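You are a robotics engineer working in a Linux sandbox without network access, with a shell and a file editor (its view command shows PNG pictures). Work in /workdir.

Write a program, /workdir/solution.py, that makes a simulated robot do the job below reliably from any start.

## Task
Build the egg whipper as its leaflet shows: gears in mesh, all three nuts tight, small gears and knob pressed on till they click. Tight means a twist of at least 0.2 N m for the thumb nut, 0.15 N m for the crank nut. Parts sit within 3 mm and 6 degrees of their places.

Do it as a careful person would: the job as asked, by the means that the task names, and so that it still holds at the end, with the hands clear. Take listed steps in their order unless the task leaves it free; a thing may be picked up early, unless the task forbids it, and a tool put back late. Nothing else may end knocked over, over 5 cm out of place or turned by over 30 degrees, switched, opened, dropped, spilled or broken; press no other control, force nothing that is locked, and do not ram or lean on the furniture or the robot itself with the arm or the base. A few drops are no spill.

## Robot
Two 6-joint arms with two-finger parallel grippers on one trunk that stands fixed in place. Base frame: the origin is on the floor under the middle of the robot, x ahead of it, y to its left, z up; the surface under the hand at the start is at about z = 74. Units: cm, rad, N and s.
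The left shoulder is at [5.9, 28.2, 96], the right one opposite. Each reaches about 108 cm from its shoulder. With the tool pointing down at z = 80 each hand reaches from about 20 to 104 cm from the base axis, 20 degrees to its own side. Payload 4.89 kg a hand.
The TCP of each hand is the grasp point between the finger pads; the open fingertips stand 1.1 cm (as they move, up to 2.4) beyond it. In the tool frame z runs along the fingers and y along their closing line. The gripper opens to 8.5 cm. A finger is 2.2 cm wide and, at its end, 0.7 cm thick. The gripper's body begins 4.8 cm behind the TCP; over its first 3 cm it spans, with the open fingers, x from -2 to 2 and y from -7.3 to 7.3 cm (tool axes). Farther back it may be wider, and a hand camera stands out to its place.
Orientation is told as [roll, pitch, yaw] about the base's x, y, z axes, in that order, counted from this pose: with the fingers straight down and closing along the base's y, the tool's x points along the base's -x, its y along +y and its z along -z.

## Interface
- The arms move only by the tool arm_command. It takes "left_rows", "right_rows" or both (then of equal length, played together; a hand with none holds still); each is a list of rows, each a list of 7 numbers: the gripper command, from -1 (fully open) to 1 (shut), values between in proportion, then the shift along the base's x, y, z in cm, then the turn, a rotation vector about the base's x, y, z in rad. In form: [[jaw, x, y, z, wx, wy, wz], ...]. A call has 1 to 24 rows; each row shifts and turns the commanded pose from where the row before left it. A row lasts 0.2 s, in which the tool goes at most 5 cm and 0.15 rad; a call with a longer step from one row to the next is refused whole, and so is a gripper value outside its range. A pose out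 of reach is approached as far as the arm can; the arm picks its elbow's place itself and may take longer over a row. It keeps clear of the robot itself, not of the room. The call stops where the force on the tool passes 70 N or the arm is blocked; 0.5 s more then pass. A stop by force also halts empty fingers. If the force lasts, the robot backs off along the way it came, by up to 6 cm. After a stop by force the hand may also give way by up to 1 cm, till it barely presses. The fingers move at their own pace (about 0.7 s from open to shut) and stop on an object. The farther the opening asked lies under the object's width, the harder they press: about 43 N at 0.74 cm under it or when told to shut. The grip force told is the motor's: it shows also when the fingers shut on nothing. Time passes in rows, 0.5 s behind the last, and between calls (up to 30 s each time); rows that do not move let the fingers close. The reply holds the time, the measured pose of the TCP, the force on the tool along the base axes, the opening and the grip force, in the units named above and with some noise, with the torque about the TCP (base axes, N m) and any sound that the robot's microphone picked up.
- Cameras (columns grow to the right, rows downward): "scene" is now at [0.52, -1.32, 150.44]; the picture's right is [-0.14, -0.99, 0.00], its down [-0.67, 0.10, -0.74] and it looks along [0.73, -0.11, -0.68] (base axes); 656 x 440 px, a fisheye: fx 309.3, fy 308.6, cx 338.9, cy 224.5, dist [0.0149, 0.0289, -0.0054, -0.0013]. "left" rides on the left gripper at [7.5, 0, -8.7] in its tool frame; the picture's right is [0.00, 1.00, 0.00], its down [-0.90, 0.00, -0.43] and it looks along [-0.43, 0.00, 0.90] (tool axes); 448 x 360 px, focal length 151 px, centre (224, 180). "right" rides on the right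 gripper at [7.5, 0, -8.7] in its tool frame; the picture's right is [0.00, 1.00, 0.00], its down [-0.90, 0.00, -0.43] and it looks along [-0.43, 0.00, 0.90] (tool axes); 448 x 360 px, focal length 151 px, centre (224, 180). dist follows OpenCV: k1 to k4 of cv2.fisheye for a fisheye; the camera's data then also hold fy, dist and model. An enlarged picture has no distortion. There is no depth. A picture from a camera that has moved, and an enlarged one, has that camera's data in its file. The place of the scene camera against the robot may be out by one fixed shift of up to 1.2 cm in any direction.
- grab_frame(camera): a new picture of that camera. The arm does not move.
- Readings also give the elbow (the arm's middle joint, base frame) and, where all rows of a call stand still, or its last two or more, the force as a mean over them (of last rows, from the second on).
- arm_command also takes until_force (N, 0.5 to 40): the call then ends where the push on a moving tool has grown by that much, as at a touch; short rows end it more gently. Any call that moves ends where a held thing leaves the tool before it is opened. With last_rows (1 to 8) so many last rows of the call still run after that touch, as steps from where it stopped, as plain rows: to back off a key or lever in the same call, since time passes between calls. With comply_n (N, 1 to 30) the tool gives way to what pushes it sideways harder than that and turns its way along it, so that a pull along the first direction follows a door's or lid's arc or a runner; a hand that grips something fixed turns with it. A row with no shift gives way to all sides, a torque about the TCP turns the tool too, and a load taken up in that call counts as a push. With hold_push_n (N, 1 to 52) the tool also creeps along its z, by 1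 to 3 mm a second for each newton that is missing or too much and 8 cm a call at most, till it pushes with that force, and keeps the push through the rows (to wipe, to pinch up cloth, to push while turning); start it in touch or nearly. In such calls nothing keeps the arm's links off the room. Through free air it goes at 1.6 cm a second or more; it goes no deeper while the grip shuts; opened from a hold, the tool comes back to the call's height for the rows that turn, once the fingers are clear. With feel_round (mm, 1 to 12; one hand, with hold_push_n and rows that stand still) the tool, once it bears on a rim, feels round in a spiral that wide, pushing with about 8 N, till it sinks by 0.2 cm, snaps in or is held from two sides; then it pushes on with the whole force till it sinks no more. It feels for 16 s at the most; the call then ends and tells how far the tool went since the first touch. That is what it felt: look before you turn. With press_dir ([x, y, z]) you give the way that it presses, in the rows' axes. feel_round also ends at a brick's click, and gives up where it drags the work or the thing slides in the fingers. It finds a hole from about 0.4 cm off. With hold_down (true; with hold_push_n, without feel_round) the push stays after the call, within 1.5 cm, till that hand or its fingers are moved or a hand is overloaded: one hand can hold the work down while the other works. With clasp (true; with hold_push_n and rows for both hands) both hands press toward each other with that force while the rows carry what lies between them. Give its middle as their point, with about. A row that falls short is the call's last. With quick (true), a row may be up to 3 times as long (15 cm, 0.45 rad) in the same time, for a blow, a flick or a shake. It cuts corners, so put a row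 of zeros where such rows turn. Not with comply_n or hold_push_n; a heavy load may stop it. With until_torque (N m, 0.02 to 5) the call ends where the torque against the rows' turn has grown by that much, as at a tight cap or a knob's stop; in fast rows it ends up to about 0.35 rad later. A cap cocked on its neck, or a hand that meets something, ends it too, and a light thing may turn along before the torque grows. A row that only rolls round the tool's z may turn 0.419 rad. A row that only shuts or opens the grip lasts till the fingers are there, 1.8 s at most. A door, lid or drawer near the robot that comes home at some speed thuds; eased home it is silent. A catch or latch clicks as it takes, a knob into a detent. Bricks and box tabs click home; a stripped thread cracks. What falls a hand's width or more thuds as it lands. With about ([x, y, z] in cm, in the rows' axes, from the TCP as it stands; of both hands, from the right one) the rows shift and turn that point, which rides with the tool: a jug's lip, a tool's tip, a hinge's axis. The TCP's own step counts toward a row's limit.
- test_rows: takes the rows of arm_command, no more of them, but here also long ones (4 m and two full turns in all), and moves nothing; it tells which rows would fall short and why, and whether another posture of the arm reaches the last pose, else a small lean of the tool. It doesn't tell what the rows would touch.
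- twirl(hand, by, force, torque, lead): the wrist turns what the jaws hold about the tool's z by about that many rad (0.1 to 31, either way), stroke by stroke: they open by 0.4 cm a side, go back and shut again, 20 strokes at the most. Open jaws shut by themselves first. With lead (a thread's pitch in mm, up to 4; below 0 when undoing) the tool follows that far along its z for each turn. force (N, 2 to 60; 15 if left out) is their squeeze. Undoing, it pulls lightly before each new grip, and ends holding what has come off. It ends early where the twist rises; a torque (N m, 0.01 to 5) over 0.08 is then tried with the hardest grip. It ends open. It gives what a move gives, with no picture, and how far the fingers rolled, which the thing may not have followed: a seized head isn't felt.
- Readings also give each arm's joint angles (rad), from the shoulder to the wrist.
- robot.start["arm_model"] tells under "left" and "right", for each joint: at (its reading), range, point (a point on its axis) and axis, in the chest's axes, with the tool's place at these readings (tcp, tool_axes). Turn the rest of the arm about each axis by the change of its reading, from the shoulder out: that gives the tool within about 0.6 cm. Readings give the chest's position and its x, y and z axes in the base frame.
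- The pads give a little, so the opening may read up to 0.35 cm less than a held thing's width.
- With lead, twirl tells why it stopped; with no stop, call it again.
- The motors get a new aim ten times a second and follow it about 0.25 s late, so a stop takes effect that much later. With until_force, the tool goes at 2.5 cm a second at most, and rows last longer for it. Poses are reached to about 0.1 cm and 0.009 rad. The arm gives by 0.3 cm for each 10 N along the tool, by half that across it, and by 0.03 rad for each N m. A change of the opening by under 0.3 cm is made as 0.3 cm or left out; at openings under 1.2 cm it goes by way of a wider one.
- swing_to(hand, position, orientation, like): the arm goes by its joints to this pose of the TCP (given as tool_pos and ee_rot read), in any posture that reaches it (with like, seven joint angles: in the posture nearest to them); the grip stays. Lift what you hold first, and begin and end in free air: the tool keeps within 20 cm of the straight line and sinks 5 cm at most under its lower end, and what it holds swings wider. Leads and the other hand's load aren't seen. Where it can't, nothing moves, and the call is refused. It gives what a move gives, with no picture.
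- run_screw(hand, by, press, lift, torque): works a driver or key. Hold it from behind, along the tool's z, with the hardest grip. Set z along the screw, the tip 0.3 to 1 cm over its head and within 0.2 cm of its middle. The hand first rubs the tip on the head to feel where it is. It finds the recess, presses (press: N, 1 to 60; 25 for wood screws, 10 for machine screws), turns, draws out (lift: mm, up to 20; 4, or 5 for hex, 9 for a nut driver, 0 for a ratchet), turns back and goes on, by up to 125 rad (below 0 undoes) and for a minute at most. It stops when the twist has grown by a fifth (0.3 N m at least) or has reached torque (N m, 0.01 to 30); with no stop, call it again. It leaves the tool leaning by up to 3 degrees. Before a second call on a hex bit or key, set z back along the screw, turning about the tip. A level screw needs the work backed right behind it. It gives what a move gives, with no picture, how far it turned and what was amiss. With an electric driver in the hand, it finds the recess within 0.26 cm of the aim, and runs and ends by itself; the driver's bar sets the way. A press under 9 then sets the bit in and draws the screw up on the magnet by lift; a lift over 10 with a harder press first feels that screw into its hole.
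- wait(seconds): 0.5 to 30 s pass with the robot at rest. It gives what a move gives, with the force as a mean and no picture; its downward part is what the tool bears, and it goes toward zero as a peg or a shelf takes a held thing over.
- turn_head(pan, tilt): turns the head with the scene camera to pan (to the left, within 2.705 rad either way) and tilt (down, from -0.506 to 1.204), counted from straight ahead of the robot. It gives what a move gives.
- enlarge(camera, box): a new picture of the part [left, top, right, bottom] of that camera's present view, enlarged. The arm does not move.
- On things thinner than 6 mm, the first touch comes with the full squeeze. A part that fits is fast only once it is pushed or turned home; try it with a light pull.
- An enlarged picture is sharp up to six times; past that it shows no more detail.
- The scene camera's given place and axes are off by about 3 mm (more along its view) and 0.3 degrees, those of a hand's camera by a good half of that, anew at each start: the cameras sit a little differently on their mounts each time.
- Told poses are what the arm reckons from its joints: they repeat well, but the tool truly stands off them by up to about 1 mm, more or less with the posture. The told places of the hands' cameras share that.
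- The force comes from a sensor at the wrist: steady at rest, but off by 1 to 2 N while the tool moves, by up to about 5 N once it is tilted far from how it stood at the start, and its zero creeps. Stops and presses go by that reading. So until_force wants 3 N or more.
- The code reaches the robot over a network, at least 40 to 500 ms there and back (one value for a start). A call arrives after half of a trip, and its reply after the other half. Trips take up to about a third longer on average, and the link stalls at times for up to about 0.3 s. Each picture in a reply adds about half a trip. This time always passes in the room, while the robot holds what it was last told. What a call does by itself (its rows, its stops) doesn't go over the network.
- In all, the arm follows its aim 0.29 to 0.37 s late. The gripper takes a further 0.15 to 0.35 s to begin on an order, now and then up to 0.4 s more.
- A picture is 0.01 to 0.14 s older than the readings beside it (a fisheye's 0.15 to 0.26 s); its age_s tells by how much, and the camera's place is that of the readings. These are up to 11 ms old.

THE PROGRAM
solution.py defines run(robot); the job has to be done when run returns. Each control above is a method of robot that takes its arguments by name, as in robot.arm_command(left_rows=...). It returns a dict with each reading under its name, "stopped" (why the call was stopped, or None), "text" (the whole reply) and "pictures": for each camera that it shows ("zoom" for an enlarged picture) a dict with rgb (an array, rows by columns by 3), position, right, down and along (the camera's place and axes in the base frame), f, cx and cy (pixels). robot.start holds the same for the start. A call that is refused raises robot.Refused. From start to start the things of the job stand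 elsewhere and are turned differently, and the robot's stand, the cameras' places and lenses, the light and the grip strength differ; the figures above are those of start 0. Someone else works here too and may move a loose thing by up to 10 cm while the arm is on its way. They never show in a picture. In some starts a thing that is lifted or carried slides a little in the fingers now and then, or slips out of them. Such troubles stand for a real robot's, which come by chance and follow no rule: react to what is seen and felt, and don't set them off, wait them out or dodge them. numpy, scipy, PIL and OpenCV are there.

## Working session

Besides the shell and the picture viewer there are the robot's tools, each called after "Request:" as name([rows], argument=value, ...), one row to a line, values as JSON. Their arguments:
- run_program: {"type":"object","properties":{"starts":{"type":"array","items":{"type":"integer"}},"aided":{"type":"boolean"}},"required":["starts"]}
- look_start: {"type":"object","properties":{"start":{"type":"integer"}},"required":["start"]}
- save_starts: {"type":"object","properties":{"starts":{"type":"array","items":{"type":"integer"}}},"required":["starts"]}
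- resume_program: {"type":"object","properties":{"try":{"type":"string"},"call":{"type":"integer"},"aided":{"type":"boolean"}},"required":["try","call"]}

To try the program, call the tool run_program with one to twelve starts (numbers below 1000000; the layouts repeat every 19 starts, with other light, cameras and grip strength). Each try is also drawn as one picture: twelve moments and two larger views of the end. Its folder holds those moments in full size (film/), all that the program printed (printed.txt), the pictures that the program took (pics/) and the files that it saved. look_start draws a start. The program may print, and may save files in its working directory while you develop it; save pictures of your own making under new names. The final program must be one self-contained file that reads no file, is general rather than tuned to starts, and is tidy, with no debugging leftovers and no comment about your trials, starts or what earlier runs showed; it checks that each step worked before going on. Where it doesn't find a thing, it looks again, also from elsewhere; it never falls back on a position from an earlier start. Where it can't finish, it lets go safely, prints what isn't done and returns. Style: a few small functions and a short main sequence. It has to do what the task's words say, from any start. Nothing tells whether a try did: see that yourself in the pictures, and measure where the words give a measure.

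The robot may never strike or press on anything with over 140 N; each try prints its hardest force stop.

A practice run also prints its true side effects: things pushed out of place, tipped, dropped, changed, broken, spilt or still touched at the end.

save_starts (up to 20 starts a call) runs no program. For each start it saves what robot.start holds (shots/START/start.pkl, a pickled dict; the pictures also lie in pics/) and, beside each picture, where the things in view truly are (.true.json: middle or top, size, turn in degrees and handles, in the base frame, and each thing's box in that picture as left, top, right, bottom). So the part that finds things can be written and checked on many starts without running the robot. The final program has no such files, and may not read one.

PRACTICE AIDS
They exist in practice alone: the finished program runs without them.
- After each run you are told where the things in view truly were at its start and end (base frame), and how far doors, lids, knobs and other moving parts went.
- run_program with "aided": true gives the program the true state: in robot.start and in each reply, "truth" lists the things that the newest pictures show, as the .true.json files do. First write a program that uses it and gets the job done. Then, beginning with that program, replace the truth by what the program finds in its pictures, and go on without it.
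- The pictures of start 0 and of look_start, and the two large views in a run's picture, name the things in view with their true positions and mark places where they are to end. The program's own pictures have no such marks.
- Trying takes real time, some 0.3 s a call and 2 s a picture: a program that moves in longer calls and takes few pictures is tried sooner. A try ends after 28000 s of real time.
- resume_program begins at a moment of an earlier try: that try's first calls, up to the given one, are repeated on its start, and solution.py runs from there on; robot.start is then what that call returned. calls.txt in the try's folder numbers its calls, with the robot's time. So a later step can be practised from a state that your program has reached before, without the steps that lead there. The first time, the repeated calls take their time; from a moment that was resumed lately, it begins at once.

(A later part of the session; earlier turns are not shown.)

```bash
cd /workdir && cat src/50_bench.py src/55_finding.py
```

```text
# ---------------------------------------------------------------- the bench and the way over it

TALLEST = 9.5       # of the loose things
TURNING_HAND = [drum(2.9, -1.2, 2.4), drum(4.5, -3.4, -1), drum(7.2, -8, -3.2), drum(9.5, -12, -8),
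                drum(6, -18, -12), drum(18, -31, -18)]


@dataclass(eq=False)
class Thing:
    kind: Kind
    pose: np.ndarray
    mounted: bool = False
    handled: bool = False        # whether a hand left it at this pose

    @property
    def middle(self):
        return moved(self.pose, self.kind.middle[None])[0]

    @property
    def outline(self):
        return moved(self.pose, thinned(self.kind.edges, 16)[:, :3])

    def settle(self):
        """Take it that the thing has come to rest on the table, lying about as it was held."""
        rest = min(self.kind.rests, key=lambda rest: abs(rest - self.pose)[2, :3] @ (0.1, 0.1, 1))
        turn = yaw_of(self.pose @ inv(rest)) if abs(rest[2, 2]) > 0.7 else np.arctan2(self.pose[1, 2], self.pose[0, 2])
        middle, self.pose = self.middle, shift(z=TABLE) @ spin(turn) @ rest
        self.pose = shift(*(middle - self.middle)[:2]) @ self.pose


class Bench:
    """The robot, and what is known to stand on the table."""

    def __init__(self, robot):
        self.robot, self.things, self.area = robot, [], None
        self.arms = [Arm(robot, "left"), Arm(robot, "right")]
        self.head_mount, self.first_view = shift(), None
        self.faults = []         # what is wrong with parts that are on for good
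        self.dropped = set()     # the names of parts that have been dropped
        self.tried = []          # the grasps that have been tried in the present step

    def all(self, kind, mounted=False):
        return [thing for thing in self.things if thing.kind.name == kind.name and thing.mounted == mounted]

    def looks(self, kind):
        """What a loose thing of this kind is to be looked for as."""
        return TUMBLED.get(kind.name, kind) if kind.name in self.dropped else kind

    def other(self, arm):
        return self.arms[arm is self.arms[0]]

    def bodies(self, near, reach, skip=None):
        """The solid bodies within reach of the points, but for the thing to skip and what the hands hold."""
        skipped = [skip] + [arm.load for arm in self.arms]
        return [(thing.kind.blocks, thing.pose) for thing in self.things if thing not in skipped
                and norm(near[..., :2] - thing.pose[:2, 3], axis=-1).min() < reach + thing.kind.radius]

    def hiding(self, thing, skip=None):
        """The bodies that may hide the thing from a hand's camera."""
        held = [(arm.load.kind.blocks, arm.tool @ arm.hold) for arm in self.arms if arm.load not in (None, thing)]
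        return self.bodies(thing.pose[:3, 3], thing.kind.radius + 10, skip or thing) + held

    def gaps(self, arm, tools, opening, skip=None, carried=False, floor=0.0):
        """For each pose of the tool, how far each ball of the arm (and its load) keeps from the room."""
        centres, radii = arm.body(tools, opening)
        if carried and arm.load:
            load = balls(arm.load.kind.blocks)
            centres, radii = np.concatenate([centres, moved(tools @ arm.hold, load[:, :3])], -2), np.r_[radii, load[:, 3]]
        gaps = np.minimum(centres[..., 2] - TABLE - floor, 99 if self.area is None else self.area[1, 0] - centres[..., 0])
        other = self.other(arm)
        for blocks, frame in self.bodies(centres, 8, skip) + ([(TURNING_HAND, other.tool)] if other.load else []):
            gaps = np.minimum(gaps, distance(moved(inv(frame), centres), blocks))
        return gaps - radii

    def clearance(self, arm, tools, floor=0.0):
        return self.gaps(arm, tools, arm.opening, carried=True, floor=floor).min(-1)

    def route(self, arm, goal):
        """The shortest of some plain routes that keeps clear of everything and passes over whatever may lie loose."""
        ends = array([arm.aim, goal])
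        inward = unit((arm.shoulder - ends[:, :3, 3]) * [1, 1, 0])
        plans = [ends]
        for height, backs in itertools.product(TABLE + np.arange(13, 44, 3), itertools.product((0, 2.5, 7, 15), repeat=2)):
            plans.append(np.r_[[ends[0]], pose(array(backs)[:, None] * inward + (height - ends[:, 2:3, 3]).clip(0) * UP) @ ends, [goal]])
        plans.sort(key=lambda plan: norm(np.diff(plan[:, :3, 3], axis=0), axis=1).sum())
        for needed, plan in itertools.product(np.minimum((2.0, 0.6, -0.7), self.clearance(arm, ends).min() - 0.15), plans):
            if not arm.reaches(plan[1:-1], 1).all() or self.clearance(arm, plan).min() < needed:
                continue
            legs = [leg for leg in zip(plan, plan[1:]) if norm(leg[1] - leg[0]) > 1e-6] or [ends]
            poses = np.concatenate([arm.between(*leg, step=1.5) for leg in legs])
            away = norm(poses[:, None, :2, 3] - ends[:, :2, 3], axis=2).min(1) > 3.0
            floor = (TALLEST + 0.5 - needed) * away[:, None]
            if arm.reaches(poses[:-1], 1).all() and self.clearance(arm, poses, floor).min() > needed:
                return np.concatenate([arm.between(*leg) for leg in legs])
        raise NoWay(f"the {arm.side} arm finds no clear way")

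    def travel(self, arm, goal):
        if not self.other(arm).load:
            self.park(self.other(arm))
        arm.follow(self.route(arm, goal))

    def park(self, arm):
        if norm(arm.aim - arm.rest) > 1:
            arm.follow(self.route(arm, arm.rest))

    def go_over(self, arm, tool, points, skip=None, line=UP, off=0.0):
        """Go to a clear pose near the tool's from which the camera sees the points, about this far off the line of sight."""
        middle = points.mean(0)
        above = (middle - moved(tool, CAMERA[None])[0]) * [1, 1, 0]
        steps = np.arange(-12, 12.1, 2.0)
        tools = pose(grid(steps, steps, [3, 5.5, 8, 10.5, 14, 19]) + above) @ tool
        eyes = moved(tools, CAMERA[None])[:, 0]
        costs = 1.2 * abs(norm(unit(eyes - middle) - line, axis=1) - off) + 0.02 * norm(eyes - middle, axis=1)
        seen = moved(inv(tools @ CAMERA_SEAT), middle[None])[:, 0]
        good = arm.reaches(tools) & (abs(seen[:, :2]) < 0.9 * seen[:, 2:]).all(1)
        good[good] = self.clearance(arm, tools[good], TALLEST - 1) > 1.5 if good.any() else []
        if not good.any():
            raise NoWay(f"the {arm.side} camera cannot get a view")
        tools, eyes, costs = tools[good], eyes[good], costs[good]
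        bodies = self.bodies(middle, 12, skip) + [(finger_blocks(arm.opening), tools)]
        if arm.load:
            bodies.append((arm.load.kind.blocks, tools @ arm.hold))
        self.travel(arm, tools[(costs - 2 * in_sight(eyes, points, bodies).mean(-1)).argmin()])
# ---------------------------------------------------------------- finding things

def overview(bench):
    """The whole table from the head's camera, with both arms out of the way."""
    for arm in bench.arms:
        bench.park(arm)
    bench.robot.turn_head(pan=0, tilt=0.8)
    boxes = [[u - 72, v - 72, u + 72, v + 72] for u in (338, 225, 455) for v in (275, 175)]
    pictures = [bench.robot.enlarge(camera="scene", box=box)["pictures"]["zoom"] for box in boxes]
    return View(mosaic(pictures), mount=bench.head_mount)


def survey(view, area):
    """Everything that this view shows on the table."""
    things = []
    for kind in SEARCH_ORDER:
        margin = {RACK: [[0, 0], [0, -12]], EGG_TRAY: [[0, -12], [0, 0]]}.get(kind, 0)
        for frame in likely(view, kind, area + margin)[:1]:
            things.append(Thing(kind, frame))
            view.cover(kind.blocks[kind is RACK:], frame)
    return things


def likely(view, kind, area, count=6):
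    return [frame for score, frame in candidates(view, kind, area, count) if score > LEAST_SCORE.get(kind, 0.3)]


def square(centre, half):
    return centre[:2] + array([[-half], [half]])


def table_views(bench):
    """Views that cover the table, each with its area: what has changed in the head's, all of that, then the hands'."""
    view = overview(bench)
    for mask, margin in ((view.changed_since(bench.first_view), [[-2, -20], [0, 25]]), (1, 0)):
        view.limit(mask)
        yield view, bench.area + margin
    for place in grid((86, 62, 38), (14, -12, 40, -38), [TABLE]):
        arm = bench.arms[int(place[1] < 0)]
        with suppress(NoWay):
            bench.go_over(arm, arm.unrolled(pose(place + 26 * UP) @ DOWN), place[None])
            yield arm.look(place, 20), square(place, 19).clip(*bench.area)


def sightings(bench, kind):
    """Things that may be of this kind: those that are known, then those that a new search turns up."""
    yield from bench.all(kind)
    kind, offered = bench.looks(kind), []
    for view, area in table_views(bench):
        for thing in bench.things:
            if thing.mounted or thing.kind.grip:
                view.cover(thing.kind.blocks, thing.pose)
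        for thing in [Thing(kind, frame) for frame in likely(view, kind, area)[:3]]:
            if all(norm(thing.middle - middle) > 3 for middle in offered):
                offered.append(thing.middle)
                bench.things.append(thing)
                yield thing


def find(bench, kind, examine):
    """The first thing of this kind that stands up to a close look, and what that look gave."""
    for thing in sightings(bench, kind):
        result = examine(thing)
        if result:
            return thing, result
        bench.things.remove(thing)
    raise Trouble(f"the {kind.name} cannot be found")


def calibrate(bench, arm, base):
    """Learn how the hand's camera truly sits, from views of the base at several turns of the wrist."""
    middle, views, arm.mount = base.pose[:3, 3] + 5 * UP, [], shift()
    for yaw in (-2.2, -0.7, 0.8, 2.3):
        bench.travel(arm, arm.unrolled(shift(*middle[:2], TABLE + 24) @ DOWN) @ spin(yaw))
        views.append(arm.look(middle, 13))
    frame = next((frame for view in views for frame in likely(view, BASE, square(middle, 12))), None)
    if frame is None:
        return False
    frame, _ = refine(views, BASE, frame, (0.5, 0.5, 0.2, 0.003, 0.003, 0.05), [])

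    def mount(x):
        return pose(CAMERA + x[6:9], x[9:]) @ pose(-CAMERA)

    def where(x, view):
        return view.tool @ inv(view.tool @ mount(x)) @ nudged(frame, x[:6])

    edges = [visible(view, BASE.edges, frame, [(BASE.blocks, frame)]) for view in views]
    frame[2, 3] = TABLE
    spread = array([0.5, 0.5, 0.01, 0.002, 0.002, 0.05, 0.3, 0.3, 0.3, 0.006, 0.006, 0.006])
    x = fit(views, edges, where, np.zeros(12), spread, window=0.4)
    if min(borne_out(view, rows, where(x, view)) for view, rows in zip(views, edges)) < 0.6:
        return False
    arm.mount, base.pose = mount(x), nudged(frame, x[:6])
    return True


def take_stock(bench):
    """Find the parts, and set all three cameras right by the base."""
    def examine(base):
        seen = base.pose
        return all(calibrate(bench, arm, base) for arm in bench.arms) and list((base.pose - seen)[:2, 3])

    view = bench.first_view = overview(bench)
    bench.area = table_extent(view)
    bench.things = survey(view, bench.area)
    base, error = find(bench, BASE, examine)
    base.mounted = True
    if norm(error) < 2.5:
        bench.head_mount = shift(*error)
        for thing in bench.things:
            thing.pose = thing.pose if thing is base else bench.head_mount @ thing.pose


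def resting_spread(kind):
    return array([0.2, 0.2, 0.1 + 8 * kind.lean, 0.004 + kind.lean, 0.004 + kind.lean, 0.08])


def guesses(bench, arm, thing, reach):
    """How a loose thing may lie within reach of where it is expected, the likeliest first: in any of its rests, or as left."""
    kind = bench.looks(thing.kind)
    wide = arm.look(thing.middle, kind.span + reach + 1)
    for twin in bench.all(kind) + bench.all(kind, mounted=True):
        if twin is not thing:
            wide.cover(kind.blocks, twin.pose)
    rated = []
    for rest in kind.rests:
        for rank, (score, frame) in enumerate(candidates(wide, kind, square(thing.middle, reach + 1), 3, [rest])):
            guess = Thing(kind, frame)
            hidden = 1 - in_sight(wide.eye, guess.outline, bench.hiding(guess, thing)).mean()
            rated.append((score - 0.08 * rank - 0.3 * hidden - 0.01 * norm(guess.middle - thing.middle), guess))
    rated.sort(key=lambda one: -one[0])
    as_left = [Thing(kind, thing.pose, handled=True)] * (thing.handled and reach < 5)
    return as_left + [guess for score, guess in rated[:6] if score > rated[0][0] - 0.3]


@dataclass
class Match:
    """A guess at how a thing lies, fitted to some views."""
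    guess: Thing
    views: list
    merit: float = 0.0           # how much of the views it explains
    support: float = 1.0         # in the least favourable view


def match(bench, views, guess, skip, leaning=False):
    """Fit the guess to the views, as resting on the table or as leaning on something."""
    kind, bodies = guess.kind, bench.hiding(guess, skip)
    spread = resting_spread(kind) * ([3, 3, 1, 1, 1, 3] if abs(guess.pose[2, 2]) < 0.7 else 1)
    frame, support = refine(views, kind, guess.pose, (0.5, 0.5, 0.8, 0.35, 0.35, 0.25) if leaning else spread, bodies)
    result = Match(replace(guess, pose=frame), views)
    bonus = 0.1 * guess.handled + 0.12 * (frame[2, 2] > 0.7) - 0.15 * leaning
    for view in views:
        if len(views) > 1:
            frame, support = refine([view], kind, result.guess.pose, (0.06, 0.06, 0.06, 0.003, 0.003, 0.01), bodies)
        edges = visible(view, kind.edges, frame, [(kind.blocks, frame)])
        shown = view.outline(placed(frame, edges))[2].sum()
        result.merit += shown * (2 * support - 1 + edge_score(view, edges, frame[None], 0.05)[0] + bonus)
        result.support = min(result.support, support)
    return result


def identify(bench, arm, thing, tool, options):
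    """The best of the guesses about one place, if it is borne out from above and, in doubt, from one side as well."""
    def look_at(guess):
        return arm.look(guess.middle, guess.kind.span + 0.7)

    def ranked(matches, least):
        return sorted((one for one in matches if one.support > least), key=lambda one: -one.merit)

    place, dropped, matches = options[0], thing.kind.name in bench.dropped, []
    tool = pose(place.middle - thing.middle) @ tool
    if norm(place.middle - thing.middle) > 4:
        bench.go_over(arm, tool, place.outline, thing)
    for guess in options:
        views, reverse = [look_at(guess)], pose(guess.middle) @ spin(pi) @ pose(-guess.middle) @ guess.pose
        either_way = [guess] + [Thing(guess.kind, reverse)] * int(abs(reverse[2, 2]) < 0.7 and not guess.handled)
        matches += [match(bench, views, one, thing) for one in either_way]
    matches = ranked(matches, 0.45)[:4]
    if matches and (dropped or matches[0].support < 0.8):
        bench.go_over(arm, tool, place.outline, thing, unit(matches[0].views[0].eye - place.middle), 0.5)
        pairs = [(one.views + [look_at(one.guess)], one.guess) for one in matches]
        matches = ranked([match(bench, views, guess, thing) for views, guess in pairs], 0.55)
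        if dropped and not (matches and matches[0].support > 0.85):
            matches = ranked(matches + [match(bench, views, guess, thing, leaning=True) for views, guess in pairs], 0.55)
    return matches[0] if matches else None


def inspect(bench, arm, thing, tool):
    """Look down on a loose thing and measure it. Returns the view, or None if the thing is not about there."""
    for reach in (3.0, 12.0):
        bench.go_over(arm, tool, thing.outline, thing)
        options = guesses(bench, arm, thing, reach)
        while options:
            together = [guess for guess in options if norm(guess.middle - options[0].middle) < 4]
            options = [guess for guess in options if guess not in together]
            with suppress(NoWay):
                found = identify(bench, arm, thing, tool, together)
                if found:
                    thing.pose = found.guess.pose
                    thing.kind = UPRIGHT[thing.kind.name] if thing.pose[2, 2] > 0.7 else found.guess.kind
                    return found.views[0]


def bare_places(bench, radius):
    """Places on the table with room for a thing of this radius, the roomiest first."""
    view = overview(bench)
    xs, ys = np.arange(30, 90, 0.5), np.arange(-50, 50, 0.5)
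    places = grid(xs, ys, [TABLE])
    light = tint(view.rgb)[..., 0]
    smooth = abs(cv2.GaussianBlur(light, (0, 0), 1.5) - cv2.GaussianBlur(light, (0, 0), 5)) < 0.05
    bare = sample(view.likeness("bare") * smooth, view.project(places)) > 0.2
    for blocks, frame in bench.bodies(places, 0):
        bare &= distance(moved(inv(frame), places + 0.5 * UP), [one[:5] + [-99, 99] for one in blocks]) > 0.5
    room = 0.5 * cv2.distanceTransform(np.pad(bare.reshape(len(xs), -1), 1).astype("u1"), cv2.DIST_L2, 5)[1:-1, 1:-1].ravel()
    rated = [(rate, pose(place)) for rate, place in zip(room[room > radius + 1], places[room > radius + 1])]
    return [frame for _, frame in distinct(rated, 16, 6.0)] if rated else []
```

```bash
cd /workdir && cat src/60_hands.py
```

```text
# ---------------------------------------------------------------- picking up and putting down

ANY_TURN = spin(np.arange(24) * pi / 12)
SLIDES = [(0.5, 0.1, 0.7, 0.01, 0.03, 0.03), (0.3, 0.4, 0.4, 0.15, 0.05, 0.01), (0.6, 0.3, 0.8, 0.05, 0.25, 0.1)]


def grasps(kind, frame):
    """The poses of the tool that would grip a thing that lies at this pose, one list for each slant."""
    grip = kind.grip
    point = moved(frame, array([grip.point]))[0]
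    in_rack = frame[2, 3] > TABLE + 0.5 and point[2] > TABLE + RACK.height
    below = min(grip.below, point[2] - TABLE - in_rack * RACK.height - 0.15)
    if frame[2, 2] < -0.7:
        frames = pose(point) @ spin(np.arctan2(frame[1, 0], frame[0, 0]) + array(grip.yaws))
    elif frame[2, 2] < 0.7:
        frames = pose(point) @ spin(np.arctan2(frame[1, 2], frame[0, 2]) + array(ACROSS))
    elif kind.period > pi:
        frames = frame @ pose(grip.point) @ spin(grip.yaws)
    else:
        frames = frame @ spin(grip.yaws) @ pose(grip.point, (grip.lean, 0, 0))
    for pitch, most in itertools.product(grip.pitches, grip.asides):
        sine = np.sin(pitch)
        aside = most * np.clip(3.1 * sine, -1, 1)
        depth = (below - 1.1 * abs(sine) + aside * sine) / np.cos(pitch)
        if depth > 0:
            yield frames @ pose(turn=(0, pitch, 0)) @ DOWN @ shift(aside, 0, depth - fingertip(grip.width))


def awkwardness(bench, arm, tools, opening, skip=None):
    """How tight each pose of the tool is for the arm; infinite where it cannot be taken."""
    able = arm.reaches(tools) & arm.reaches(shift(z=6) @ tools) & (tools[:, 2, 2] < -0.45)
    costs, tools = np.full(len(tools), np.inf), tools[able]
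    if able.any():
        gaps = bench.gaps(arm, tools, opening, skip)
        tight = np.where(gaps.min(-1) > -0.1, np.log1p(np.exp(-gaps / 0.8).sum(-1)), np.inf)
        costs[able] = tight + 0.03 * arm.roll(tools) ** 2 + 2.5 * abs(1 + tools[:, 2, 2]) ** 0.5
    return costs


def plan_grasp(bench, thing, seats, arms, upright=False, as_if=None):
    """The cost, arm and grasp that suit best both where the thing lies (or is taken to) and where it goes."""
    kind, frame, plans = (as_if or thing).kind, (as_if or thing).pose, []
    roofs = [(plate.kind.blocks[:1], plate.pose) for one in (DECK, BRIDGE) for plate in bench.all(one, mounted=True)]
    for arm, tools in itertools.product(arms, grasps(kind, frame)):
        costs = awkwardness(bench, arm, tools, kind.grip.width + 1.3, thing) + 0.04 * abs(tools[:, 1, 3] - arm.shoulder[1])
        costs += 0.1 * norm((tools - arm.aim)[:, :3, :3], axis=(1, 2))
        costs += 2 * ~in_sight(moved(tools, CAMERA[None])[:, 0], moved(frame, array([kind.grip.point])), roofs)[:, 0]
        for tried in bench.tried:
            costs += (norm((tools - tried)[:, :3, 3], axis=1) < 1.5) * (tools[:, :3, 1] @ tried[:3, 1]) ** 4
        for i in np.argsort(costs)[:2]:
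            there = shift(z=kind.grip.short) @ seats @ inv(frame) @ tools[i]
            if np.isfinite(costs[i]) and not (upright and there[0, 2, 2] > -0.998):
                plans.append((costs[i] + awkwardness(bench, arm, there, kind.grip.width + 0.8, thing).min(), arm, tools[i]))
    return min((plan for plan in plans if np.isfinite(plan[0])), key=lambda plan: plan[0], default=None)


def best_seat(bench, arm, seats):
    """Of the seats, the one that the arm can best bring its load to."""
    tools = shift(z=arm.short()) @ seats @ inv(arm.hold)
    costs = awkwardness(bench, arm, tools, arm.opening + 0.8) + 0.2 * norm((tools - arm.aim)[:, :3, :3], axis=(1, 2))
    if not np.isfinite(costs).any():
        raise Trouble(f"the {arm.load.kind.name} cannot be brought there as it is held")
    return seats[costs.argmin()]


def feel_down(arm, depth, beyond=0.0, force=5.0, step=0.3):
    """Go down by the depth and beyond, until something is touched; returns whether the depth was reached.

    A touch that comes early may be a mere jump of the force reading, so it has to come twice.
    """
    goal = arm.aim[2, 3] - depth
    for _ in range(2):
        if not arm.lift(goal - beyond - arm.aim[2, 3], step, until_force=force)["stopped"] or arm.tool[2, 3] < goal + 0.25:
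            return True
    return False


def check_hold(arm, spread=(0.02, 0.02, 0.02, 0.005, 0.01, 0.005)):
    """Measure how the load sits in the fingers; it may have slid, rocked or swung."""
    thing, kind = arm.load, arm.load.kind
    if not arm.holds():
        raise Trouble(f"the {kind.name} is not in the fingers")
    thing.pose = arm.tool @ arm.hold
    view = arm.look(thing.middle, kind.span + 1.0)
    before = arm.tool @ arm.hold
    frame, support = refine([view], kind, before, spread, [], np.maximum(spread, (0.15, 0.1, 0.15, 0, 0, 0)), arm.tool)
    for slide in SLIDES:
        if support < 0.8:
            slid = refine([view], kind, before, slide, [], axes=arm.tool)
            frame, support = slid if slid[1] > support + 0.14 else (frame, support)
    if support < 0.45:
        raise Trouble(f"the {kind.name} has shifted in the fingers")
    thing.pose, arm.hold = frame, inv(arm.tool) @ frame


def pick(bench, arm, thing, tool, views):
    """Take the thing up with the tool at this pose, after one more view of it from just above."""
    kind, grip = thing.kind, thing.kind.grip
    rise = kind.height - grip.point[2] if thing.pose[2, 2] > 0.7 else grip.width / 2
    hold, above = inv(tool) @ thing.pose, min(rise, 2.0) + grip.below + 0.8
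    arm.jaw = 1 - 2 * min(grip.width + 1.4, WIDE_OPEN) / WIDE_OPEN
    bench.tried.append(tool)
    bench.travel(arm, shift(z=above + 1) @ tool)
    near = [arm.look(thing.middle, kind.span + 0.7)]
    frame, support = refine(views + near, kind, thing.pose, resting_spread(kind) / len(views + near), bench.hiding(thing))
    if support < 0.75 and views:
        alone = refine(near, kind, thing.pose, resting_spread(kind), bench.hiding(thing))
        frame, support = alone if alone[1] > support + 0.1 else (frame, support)
    if support < 0.45:
        raise Trouble(f"the {kind.name} has moved")
    thing.pose = frame
    arm.move(shift(z=above) @ frame @ inv(hold))
    if not feel_down(arm, above, step=0.4):
        arm.lift(above)
        raise Trouble(f"the fingers met something beside the {kind.name}")
    arm.open_to(0)
    arm.load, arm.hold, arm.source = thing, inv(arm.tool) @ thing.pose, thing.pose
    check_hold(arm, (0.04, 0.15, 0.06, 0.015, 0.01, 0.03))
    arm.lift(3.0, 0.7)
    if not arm.holds():
        raise Trouble(f"the {kind.name} has slid out of the grip")


def let_go(arm):
    """Open the fingers and draw them off."""
    thing = arm.load
    thing.pose, thing.handled = arm.tool @ arm.hold, True
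    arm.open_to(thing.kind.grip.width + 1.0)
    arm.load = None
    arm.lift(3.0)
    return thing


def set_down(bench, arm, places):
    """Stand or lay the load on the table at one of these poses."""
    check_hold(arm)
    place = best_seat(bench, arm, places)
    bench.travel(arm, shift(z=2.0) @ place @ inv(arm.hold))
    check_hold(arm)
    arm.move(shift(z=1.5) @ place @ inv(arm.hold))
    feel_down(arm, 1.5, 1.5, step=0.2)
    let_go(arm).settle()


def look_over(bench, thing, seats, upright):
    """Inspect the thing with the arm that is likely to take it; returns that arm and its view, or None."""
    plan = plan_grasp(bench, thing, seats, bench.arms, upright) or plan_grasp(bench, thing, thing.pose[None], bench.arms)
    nearest = sorted(bench.arms, key=lambda arm: norm(thing.middle - arm.shoulder))
    plain = [(arm, arm.unrolled(pose(thing.middle, (0, -0.3, 0)) @ DOWN)) for arm in nearest]
    for arm, tool in ([plan[1:]] if plan else []) + plain:
        arm.jaw = 1 - 2 * min(thing.kind.grip.width + 1.4, WIDE_OPEN) / WIDE_OPEN
        with suppress(NoWay):
            view = inspect(bench, arm, thing, tool)
            return view and (arm, view)


def handier_places(bench, thing, seats, upright):
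    """Poses on the table to which the thing can be brought, and from which it gets on better.

    What lies upside down goes on its side next, and what lies on its side is stood up. Where that
    cannot be done from here, the thing is first moved as it lies.
    """
    def passable(goals, kind=thing.kind, frame=thing.pose, upright=False):
        return plan_grasp(bench, thing, goals, bench.arms, upright, Thing(kind, frame))

    turns, stands = ANY_TURN[::2], thing.pose[2, 2] > 0.7
    as_it_lies = turns if stands else turns @ pose(-thing.middle * [1, 1, 0] - TABLE * UP) @ thing.pose
    places = bare_places(bench, max(thing.kind.radius, 0 if stands else thing.kind.height / 2) + 2.0)
    places.sort(key=lambda place: norm(place[:2, 3] - (thing.middle + seats[0, :3, 3])[:2] / 2))
    places = (place for place in places if passable(place @ as_it_lies) and passable(seats, UPRIGHT[thing.kind.name], place, upright))
    places = array(list(itertools.islice(places, 4))).reshape(-1, 1, 4, 4)
    if thing.pose[2, 2] < -0.7:
        side = next(rest for rest in thing.kind.rests if abs(rest[2, 2]) < 0.7)
        turns = (turns[:, None] @ side @ (spin(ACROSS) if thing.kind.period > pi else turns)).reshape(-1, 4, 4)
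    if stands or not len(places) or passable((places @ turns).reshape(-1, 4, 4)):
        return (places @ turns).reshape(-1, 4, 4)
    return array([frame for place in places for frame in place @ as_it_lies if passable(place @ turns, frame=frame)])


def fetch(bench, kind, seats, upright):
    """Get a thing of this kind into a hand that can take it to one of the seats; returns that arm."""
    def plan_for(goals, upright=False):
        return plan_grasp(bench, thing, goals, [viewer], upright) or plan_grasp(bench, thing, goals, bench.arms, upright)

    for _ in range(6):
        thing, (viewer, view) = find(bench, kind, lambda thing: look_over(bench, thing, seats, upright))
        direct = thing.kind is kind and plan_for(seats, upright)
        places = [] if direct else handier_places(bench, thing, seats, upright)
        plan = direct or len(places) and plan_for(places)
        if not plan:
            break
        _, arm, tool = plan
        pick(bench, arm, thing, tool, [view] if arm is viewer else [])
        if direct:
            return arm
        set_down(bench, arm, places)
    raise Trouble(f"the {kind.name} cannot be gripped where it lies")


def put_back(bench, arm):
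    """Let go of the load where it was taken from, however it hangs in the fingers, or take note that it has fallen."""
    if arm.opening > 0.15 and norm(arm.tool @ arm.hold - arm.source) > 1.0:
        bench.travel(arm, shift(z=5) @ arm.source @ inv(arm.hold))
        feel_down(arm, 5)
    kept, thing = arm.holds(), let_go(arm)
    if not kept:
        thing.settle()
        thing.handled = False
        bench.dropped.add(thing.kind.name)


def free_hands(bench):
    """After trouble: put down what is still held, on a bare place if it has been carried off."""
    for arm in sorted(bench.arms, key=lambda arm: bool(arm.load)):
        arm.read(bench.robot.wait(seconds=0.5))
        arm.aim = arm.tool
        if arm.holds() and (arm.tool @ arm.hold)[2, 2] > 0.7 and norm(arm.tool @ arm.hold - arm.source) > 5:
            with suppress(Trouble):
                places = array(bare_places(bench, arm.load.kind.radius + 2.0)).reshape(-1, 1, 4, 4)
                set_down(bench, arm, (places @ ANY_TURN[::3]).reshape(-1, 4, 4))
        if arm.load:
            put_back(bench, arm)
```

```bash
cd /workdir && cat src/70_steps.py; cat tools/drop3.py; cat tools/lg.sh
```

```text
# ---------------------------------------------------------------- mounting a part

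def remeasure(bench, view, part, spread, above=-1.0):
    """Measure a mounted part anew; a plate takes the whole assembly along. Returns whether it showed well."""
    frame, support = refine([view], part.kind, part.pose, spread, bench.hiding(part), above=above)
    if support > 0.5:
        shift_part(bench, part, frame)
    return support > 0.5


def shift_part(bench, part, frame):
    change = frame @ inv(part.pose)
    for thing in bench.things:
        if thing is part or thing.mounted and part.kind in PLATES:
            thing.pose = change @ thing.pose


def measure_assembly(bench, arm):
    """Measure where the whipper stands, by its topmost plate; returns whether it was about where it had been."""
    plate = next(thing for kind in PLATES for thing in bench.all(kind, mounted=True))
    kind, spread = plate.kind, (0.5, 0.5, 0.03, 0.002, 0.002, 0.06)
    if remeasure(bench, arm.look(plate.middle, kind.span), plate, spread):
        return True
    view = arm.look(plate.middle, kind.span + 12)
    for _, frame in candidates(view, kind, square(plate.pose[:3, 3], 12), 1, [shift(z=plate.pose[2, 3] - TABLE)]):
        shift_part(bench, plate, shift(*frame[:2, 3], plate.pose[2, 3]) @ spin(yaw_of(frame)))
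    return False


def sight(bench, arm, step, host):
    """Measure the assembly and then the host, from above the place where the load is to go."""
    for _ in range(3):
        seat = best_seat(bench, arm, step.seats(host))
        bench.go_over(arm, shift(z=step.entry) @ seat @ inv(arm.hold), moved(host.pose, step.marks))
        if measure_assembly(bench, arm):
            break
    else:
        raise Trouble("the whipper is not where it was")
    if host.kind is CRANK:
        turn_to_fit(arm.look(host.pose[:3, 3], CRANK.radius + 0.5), host, CRANK.edges, 0.3)
    points = moved(host.pose, step.marks)
    view = arm.look(points.mean(0), norm(points - points.mean(0), axis=1).max() + 1.2)
    spread = (0.25, 0.25, 0.03, 0.002, 0.002, 0.03 if host.kind is CRANK else 0.002)
    if not remeasure(bench, view, host, spread, step.marks[:, 2].min() - 2.5) and host.kind not in PLATES:
        raise Trouble(f"the {host.kind.name} does not show well")
    if step.kind is CRANK:
        turn_to_fit(view, host, SQUARE_END, 0.04)


def turn_to_fit(view, thing, edges, blur):
    """Turn a thing about its own axis to where the edges fit the view best."""
    poses = thing.pose @ spin(np.arange(720) * pi / 360)
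    thing.pose = poses[edge_score(view, edges, poses, blur).argmax()]


def meshed(bench, arm, seat):
    """The seat, turned so that a gear in the hand meets the gaps of its neighbour."""
    mates = bench.all(SMALL_GEAR, mounted=True)
    if arm.load.kind not in (SMALL_GEAR, LARGE_GEAR) or not mates:
        return seat
    mate, tooth = min(mates, key=lambda gear: norm((gear.pose - seat)[:2, 3])), arm.load.kind.period
    remeasure(bench, arm.look(mate.middle, 3), mate, (0.1, 0.1, 0.03, 0.002, 0.002, 0.27))
    bearing = np.arctan2(*(seat - mate.pose)[1::-1, 3])
    wanted = bearing + pi + tooth * (0.5 - (yaw_of(mate.pose) - bearing) / mate.kind.period)
    return seat @ spin(wrap(wanted - yaw_of(seat), tooth))


def line_up(arm, goal):
    """Bring the load to the goal by what the camera sees of it, in the smallest steps that the arm can make."""
    for attempt in range(5):
        check_hold(arm)
        turn = turn_of(goal @ inv(arm.load.pose))
        turn = 0.009 * np.round(turn / 0.009) * (abs(turn) > 0.005 + 0.002 * attempt)
        target = nudged(arm.aim, np.r_[0, 0, 0, turn])
        way = (goal - target @ arm.hold)[:3, 3]
        way = 0.1 * np.round(way / 0.1) * (abs(way) > array([0.055, 0.055, 0.2]) + 0.005 * attempt)
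        if not (way.any() or turn.any()):
            return
        arm.move(pose(way) @ target, 1.0)


def lower_into(arm, seat, step):
    """Lower the load into its seat; where it catches, push gently, then feel round. Returns whether it got there."""
    def height():
        return (arm.tool @ arm.hold - seat)[2, 3] - proud

    if arm.overreach() > 0.3:
        raise Trouble(f"the {step.kind.name} has ridden up in the fingers")
    proud = max(step.proud, arm.short())
    feel_down(arm, height(), 0.6, 6.0)
    for rows, feeling in ((14, {}), (2, {"feel_round": 3}), (2, {"feel_round": 3})):
        if height() > 0.3 and arm.holds():
            arm.follow([arm.aim] * rows, hold_push_n=8, press_dir=[0, 0, -1], **feeling)
    if not arm.holds():
        raise Trouble(f"the {step.kind.name} has left the fingers")
    if -0.5 < height() < 0.3:
        return True
    arm.lift(step.entry + 1 - proud - height(), 0.5)
    return False


def insert(bench, arm, step, host):
    """Put the load into its seat on the host, and keep hold of it."""
    for _ in range(3):
        sight(bench, arm, step, host)
        seat = meshed(bench, arm, best_seat(bench, arm, step.seats(host)))
        above = shift(z=step.entry + 1) @ seat
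        check_hold(arm)
        bench.travel(arm, above @ inv(arm.hold))
        line_up(arm, above)
        arm.sounds.clear()
        if lower_into(arm, seat, step):
            return
    raise Trouble(f"the {step.kind.name} does not go in")


def press(bench, arm, step):
    """Push the load on until it clicks."""
    for force in (30, 38):
        if "snap" not in arm.sounds:
            arm.lift(-1.8, 0.15, until_force=force)
    if "snap" not in arm.sounds:
        raise Trouble(f"the {arm.load.kind.name} does not click")


def screw(bench, arm, step, twist):
    """Run the nut in the fingers down its thread until it takes well over the twist; the hand follows it down."""
    seated, rolled = arm.aim[2, 3] + arm.overreach() - step.proud, 0.0
    for _ in range(6):
        reply = arm.twirl(31, torque=1.4 * twist, lead=THREAD_PITCH)
        rolled, why = rolled + reply.get("fingers rolled", 0), reply["stopped"] or ""
        arm.open_to(step.kind.grip.width + 1.2)
        arm.lift(seated + step.proud * max(1 - rolled / THREAD_ROLL, 0) - arm.aim[2, 3])
        if "rose to the torque" in why or any(float(held) > 1.15 * twist for held in re.findall(r"([\d.]+) N m", why)):
            return
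    bench.faults.append(f"the {step.kind.name} is not tight")


def tighten_thumb_nut(bench, arm, step):
    screw(bench, arm, step, 0.2)


def tighten_crank_nut(bench, arm, step):
    """The other hand stands in the crank's way while the nut is tightened; then the crank is turned as in the leaflet."""
    crank, other = bench.all(CRANK, mounted=True)[0], bench.other(arm)
    stop = pose((4.6, 0, 0.5), (0, pi / 3, 0)) @ spin(array(ACROSS)) @ DOWN @ shift(z=-fingertip(0))
    tools = (crank.pose @ ANY_TURN[2:-1, None] @ stop).reshape(-1, 4, 4)
    costs = awkwardness(bench, other, tools, 0) + awkwardness(bench, other, tools @ shift(z=-9), 0)
    costs += 0.1 * abs(tools[:, 1, 3] - 24 * tools[:, 1, 2] - other.shoulder[1])
    if not np.isfinite(costs.min()):
        raise Trouble("the other hand cannot reach the crank")
    tool, other.jaw = tools[costs.argmin()], 1.0
    bench.travel(other, tool @ shift(z=-9))
    other.move(tool, 1.5)
    screw(bench, arm, step, 0.15)
    with suppress(Trouble):
        other.move(tool @ shift(z=-9), 1.5)
        bench.park(other)
        wanted = yaw_of(bench.all(BASE, mounted=True)[0].pose) + CRANK_BEARING
        arm.twirl((np.arctan2(*-tool[1::-1, 2]) + 0.35 - wanted - 0.1) % (2 * pi) + 0.1)
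        crank.pose = crank.pose @ spin(wanted - yaw_of(crank.pose))


def confirm(bench, arm, thing, step, host):
    """See that the part, let go of, sits where it should; in doubt, measure the assembly and look again from above.

    For a part that has clicked or been tightened, that is proof enough.
    """
    spread = (0.2, 0.2, 0.3, 0.03, 0.03 + step.droop / 4, 0.03 + step.droop / 4)
    for in_doubt in (False, True):
        if in_doubt:
            bench.go_over(arm, arm.aim, thing.outline, thing)
            measure_assembly(bench, arm)
        seat = step.seats(host)[0]
        seat = seat if thing.kind in PLATES else seat @ spin(yaw_of(thing.pose) - yaw_of(seat))
        view = arm.look(thing.middle, thing.kind.span + 1)
        frame, support = refine([view], thing.kind, seat @ pose(turn=(0, step.droop, 0)), spread, bench.hiding(thing), axes=seat)
        if support > 0.55 and norm((frame - seat)[:3, 3]) < 0.45:
            thing.pose, thing.mounted = seat, True
            shift_part(bench, thing, shift(*frame[:2, 3], seat[2, 3]) @ spin(yaw_of(frame)))
            return
    if not step.finish:
        raise Trouble(f"the {thing.kind.name} does not sit in its place")
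    thing.pose, thing.mounted = seat, True


# ---------------------------------------------------------------- the leaflet's steps

@dataclass
class Step:
    kind: Kind
    host: Kind                   # what it goes on
    place: tuple                 # where it ends, in the host's frame
    entry: float                 # how far above that place it first meets the host
    marks: np.ndarray            # the points of the host that it has to find its way over or into
    proud: float = 0.0           # how far above its place it comes to rest by itself
    finish: object = None        # what takes it the rest of the way
    which: int = 0               # which of the hosts
    droop: float = 0.0           # how far it sags about its y until it is screwed down

    def seats(self, host):
        turns = {DECK: ANY_TURN[:1], BRIDGE: ANY_TURN[:1], CRANK: ANY_TURN[::6]}.get(self.kind, ANY_TURN)
        return host.pose @ shift(*self.place) @ turns


def rim(radius, z, *places):
    return np.vstack([ring(radius, z, *at, count=8)[:, :3] for at in places or [(0, 0)]])


THREAD_PITCH = 1.25              # mm
THREAD_ROLL = 38.0               # about how far a nut turns from the end of its thread to its seat
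CRANK_BEARING = 3.4              # on the base: over its foot, and away from the funnel
STEPS = [
    Step(BOWL, BASE, (0, 0, 1.6), 12.8, rim(6, 2.3)),
    Step(DECK, BASE, (0, 0, 9.2), 5.2, rim(0.35, 14.4, *POSTS)),
    *(Step(BEATER, DECK, (*at, -5.95), 6.5, rim(1.54, 0.5, at)) for at in BEATER_HOLES),
    *(Step(SMALL_GEAR, BEATER, (0, 0, 7.3), 1.2, rim(1.3, 7.4), 0.1, press, which) for which in (0, 1)),
    Step(LARGE_GEAR, DECK, (*SHAFT, 0.5), 2.4, np.r_[rim(0.4, 2.1, SHAFT), rim(0.8, 0.5, FUNNEL_HOLE)]),
    *(Step(SLEEVE, BASE, (*at, 9.7), 4.7, rim(0.35, 14.4, at)) for at in POSTS),
    Step(BRIDGE, BASE, (0, 0, 12.4), 6.4, rim(0.35, 14.4, *POSTS)),
    *(Step(THUMB_NUT, BASE, (*at, 13.2), 1.2, rim(0.35, 14.4, at), 0.77, tighten_thumb_nut) for at in POSTS),
    Step(CRANK, LARGE_GEAR, (0, 0, 7.04), 2.05, rim(0.6, 8.0), droop=0.2),
    Step(CRANK_NUT, LARGE_GEAR, (0, 0, 8.04), 1.05, rim(0.3, 9.1), 0.6, tighten_crank_nut),
    Step(KNOB, CRANK, (*CRANK_PIN, 1.0), 1.45, rim(0.9, 2.45, CRANK_PIN), 0.1, press),
    Step(FUNNEL, BRIDGE, (*FUNNEL_HOLE, -3.5), 4.3, rim(0.85, 0.8, FUNNEL_HOLE)),
    Step(STRAINER, FUNNEL, (0, 0, 5.8), 0.9, rim(2.6, 6.7))]


def mount(bench, step):
    host = bench.all(step.host, mounted=True)[step.which]
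    arm = fetch(bench, step.kind, step.seats(host), upright=bool(step.finish))
    insert(bench, arm, step, host)
    if step.finish:
        step.finish(bench, arm, step)
    confirm(bench, arm, let_go(arm), step, host)
    bench.tried.clear()


def persist(bench, action, *details):
    """Do the action; after trouble, free the hands and try again. Returns whether it was done."""
    for attempt in range(6):
        try:
            if attempt:
                free_hands(bench)
            action(bench, *details)
            return True
        except (Trouble, bench.robot.Refused) as trouble:
            print(f"Trouble: {trouble}.")
    return False


def withdraw(bench):
    """Let go of whatever is still held, on the table or on what lies below it, and take both arms away."""
    with suppress(Trouble, bench.robot.Refused):
        free_hands(bench)
    for arm in sorted(bench.arms, key=lambda arm: not arm.load):
        with suppress(Trouble, bench.robot.Refused):
            if arm.load:
                feel_down(arm, arm.tool[2, 3] - TABLE)
                let_go(arm)
            bench.park(arm)


def run(robot):
    bench, to_do = Bench(robot), list(STEPS)
    if persist(bench, take_stock):
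        while to_do and persist(bench, mount, to_do[0]):
            to_do.pop(0)
    withdraw(bench)
    faults = bench.faults + [f"the {step.kind.name} is not mounted" for step in to_do]
    print(f"Not done: {', '.join(faults)}." if faults else "The egg whipper is built.")
def _truth(b, kind, near):
    T = [t for t in b.robot.truth if t['name'] == _TRUE.get(kind.name, kind.name)]
    T.sort(key=lambda t: norm(array(t['centre'][:2]) - near[:2]))
    return [(t['centre'], t.get('tilt')) for t in T[:1]]
_inspect = inspect
def inspect(b, arm, thing, tool):
    v = _inspect(b, arm, thing, tool)
    log('  INSPECT', thing.kind.name, v is not None, thing.pose[:3, 3], 'tilt %.0f' % np.degrees(np.arccos(thing.pose[2, 2].clip(-1, 1))), 'TRUE', _truth(b, thing.kind, thing.middle)); return v
def _get(b, kind, seats, upright, got):
    got.append(fetch(b, kind, seats, upright)); check_hold(got[-1])
def _drop(b, kind, n, dice):
    seats = _base(b).pose @ shift(0, 0, 16) @ ANY_TURN; upright = kind in (SMALL_GEAR, THUMB_NUT, CRANK_NUT, KNOB); got = []
    b.tried.clear()
    if not persist(b, _get, kind, seats, upright, got): return log('NOFETCH', n, kind.name)
    arm = got[-1]; thing = arm.load
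    for k in range(30):
        at = arm.source[:3, 3] + np.r_[dice.normal(0, 2 + k / 4, 2), dice.uniform(7, 14)]
        tilt = dice.uniform(.2, .9) if kind not in (DECK, BRIDGE) else 0.1
        goals = (pose(at) @ ANY_TURN[dice.integers(8)::8] @ pose(turn=(0, tilt, 0)))[:, None] @ ANY_TURN[::2]
        if norm((at - _base(b).pose[:3, 3])[:2]) < 11: continue
        try: seat = best_seat(b, arm, goals.reshape(-1, 4, 4)); b.travel(arm, seat @ inv(arm.hold)); break
        except Trouble: pass
    arm.open_to(kind.grip.width + 1.0); arm.open_to(0); log('DROP', n, kind.name, 'at', arm.aim[:3, 3], 'call', b.robot.n); free_hands(b)
    hide = [t for t in b.all(kind) if t is not thing]
    for t in hide: t.mounted = True
    t0 = b.robot.t; b.tried.clear()
    try:
        ok = persist(b, _get, kind, seats, upright, got)
        log('RECOVERED' if ok else 'FAILED', n, kind.name, 'in %.0f s' % (b.robot.t - t0))
        if ok:
            arm = got[-1]; log('  INHAND', _truth(b, kind, arm.load.middle)); arm.lift(3.0)
        free_hands(b)
        return ok
    finally:
        for t in hide: t.mounted = False
def run(robot):
    b = Bench(_Robot(robot)); take_stock(b); dice = np.random.default_rng(int(abs(b.things[0].pose[0, 3]) * 1000)); lost = set()
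    for step in STEPS[:2]: persist(b, mount, step)
    for n, kind in enumerate(_DROPS):
        try:
            if kind not in lost and not _drop(b, kind, n, dice): lost.add(kind)
        except Exception:
            log(_tb.format_exc()); lost.add(kind)
            try: withdraw(b)
            except Exception as e: log('FREE', e)
    log('END cpu %.0f real %.0f' % (_tm.process_time(), _tm.time() - _T0))
_DROPS = [BEATER, SMALL_GEAR, CRANK_NUT, CRANK, SMALL_GEAR, THUMB_NUT, LARGE_GEAR, STRAINER, KNOB, CRANK_NUT, SLEEVE, FUNNEL]
#!/bin/bash
# lg.sh RUN START FROM_PATTERN N [skip]
awk "/$3/,0" /workdir/runs/$(printf %03d $1)_start$2/log.txt | grep -v " wait " | sed -E 's/ d=\[[^]]*\]//; s/ dyaw.*//; s/ +/ /g; s/ n=1//; s/\[ /[/g; s/(\.[0-9]{2})[0-9]/\1/g; s/ M=\[[^]]*\]//; s/; the commanded pose is now.*//; s/ fit / /; s/sup=//' | cut -c1-${6:-130} | tail -n +${5:-1} | head -$4
```

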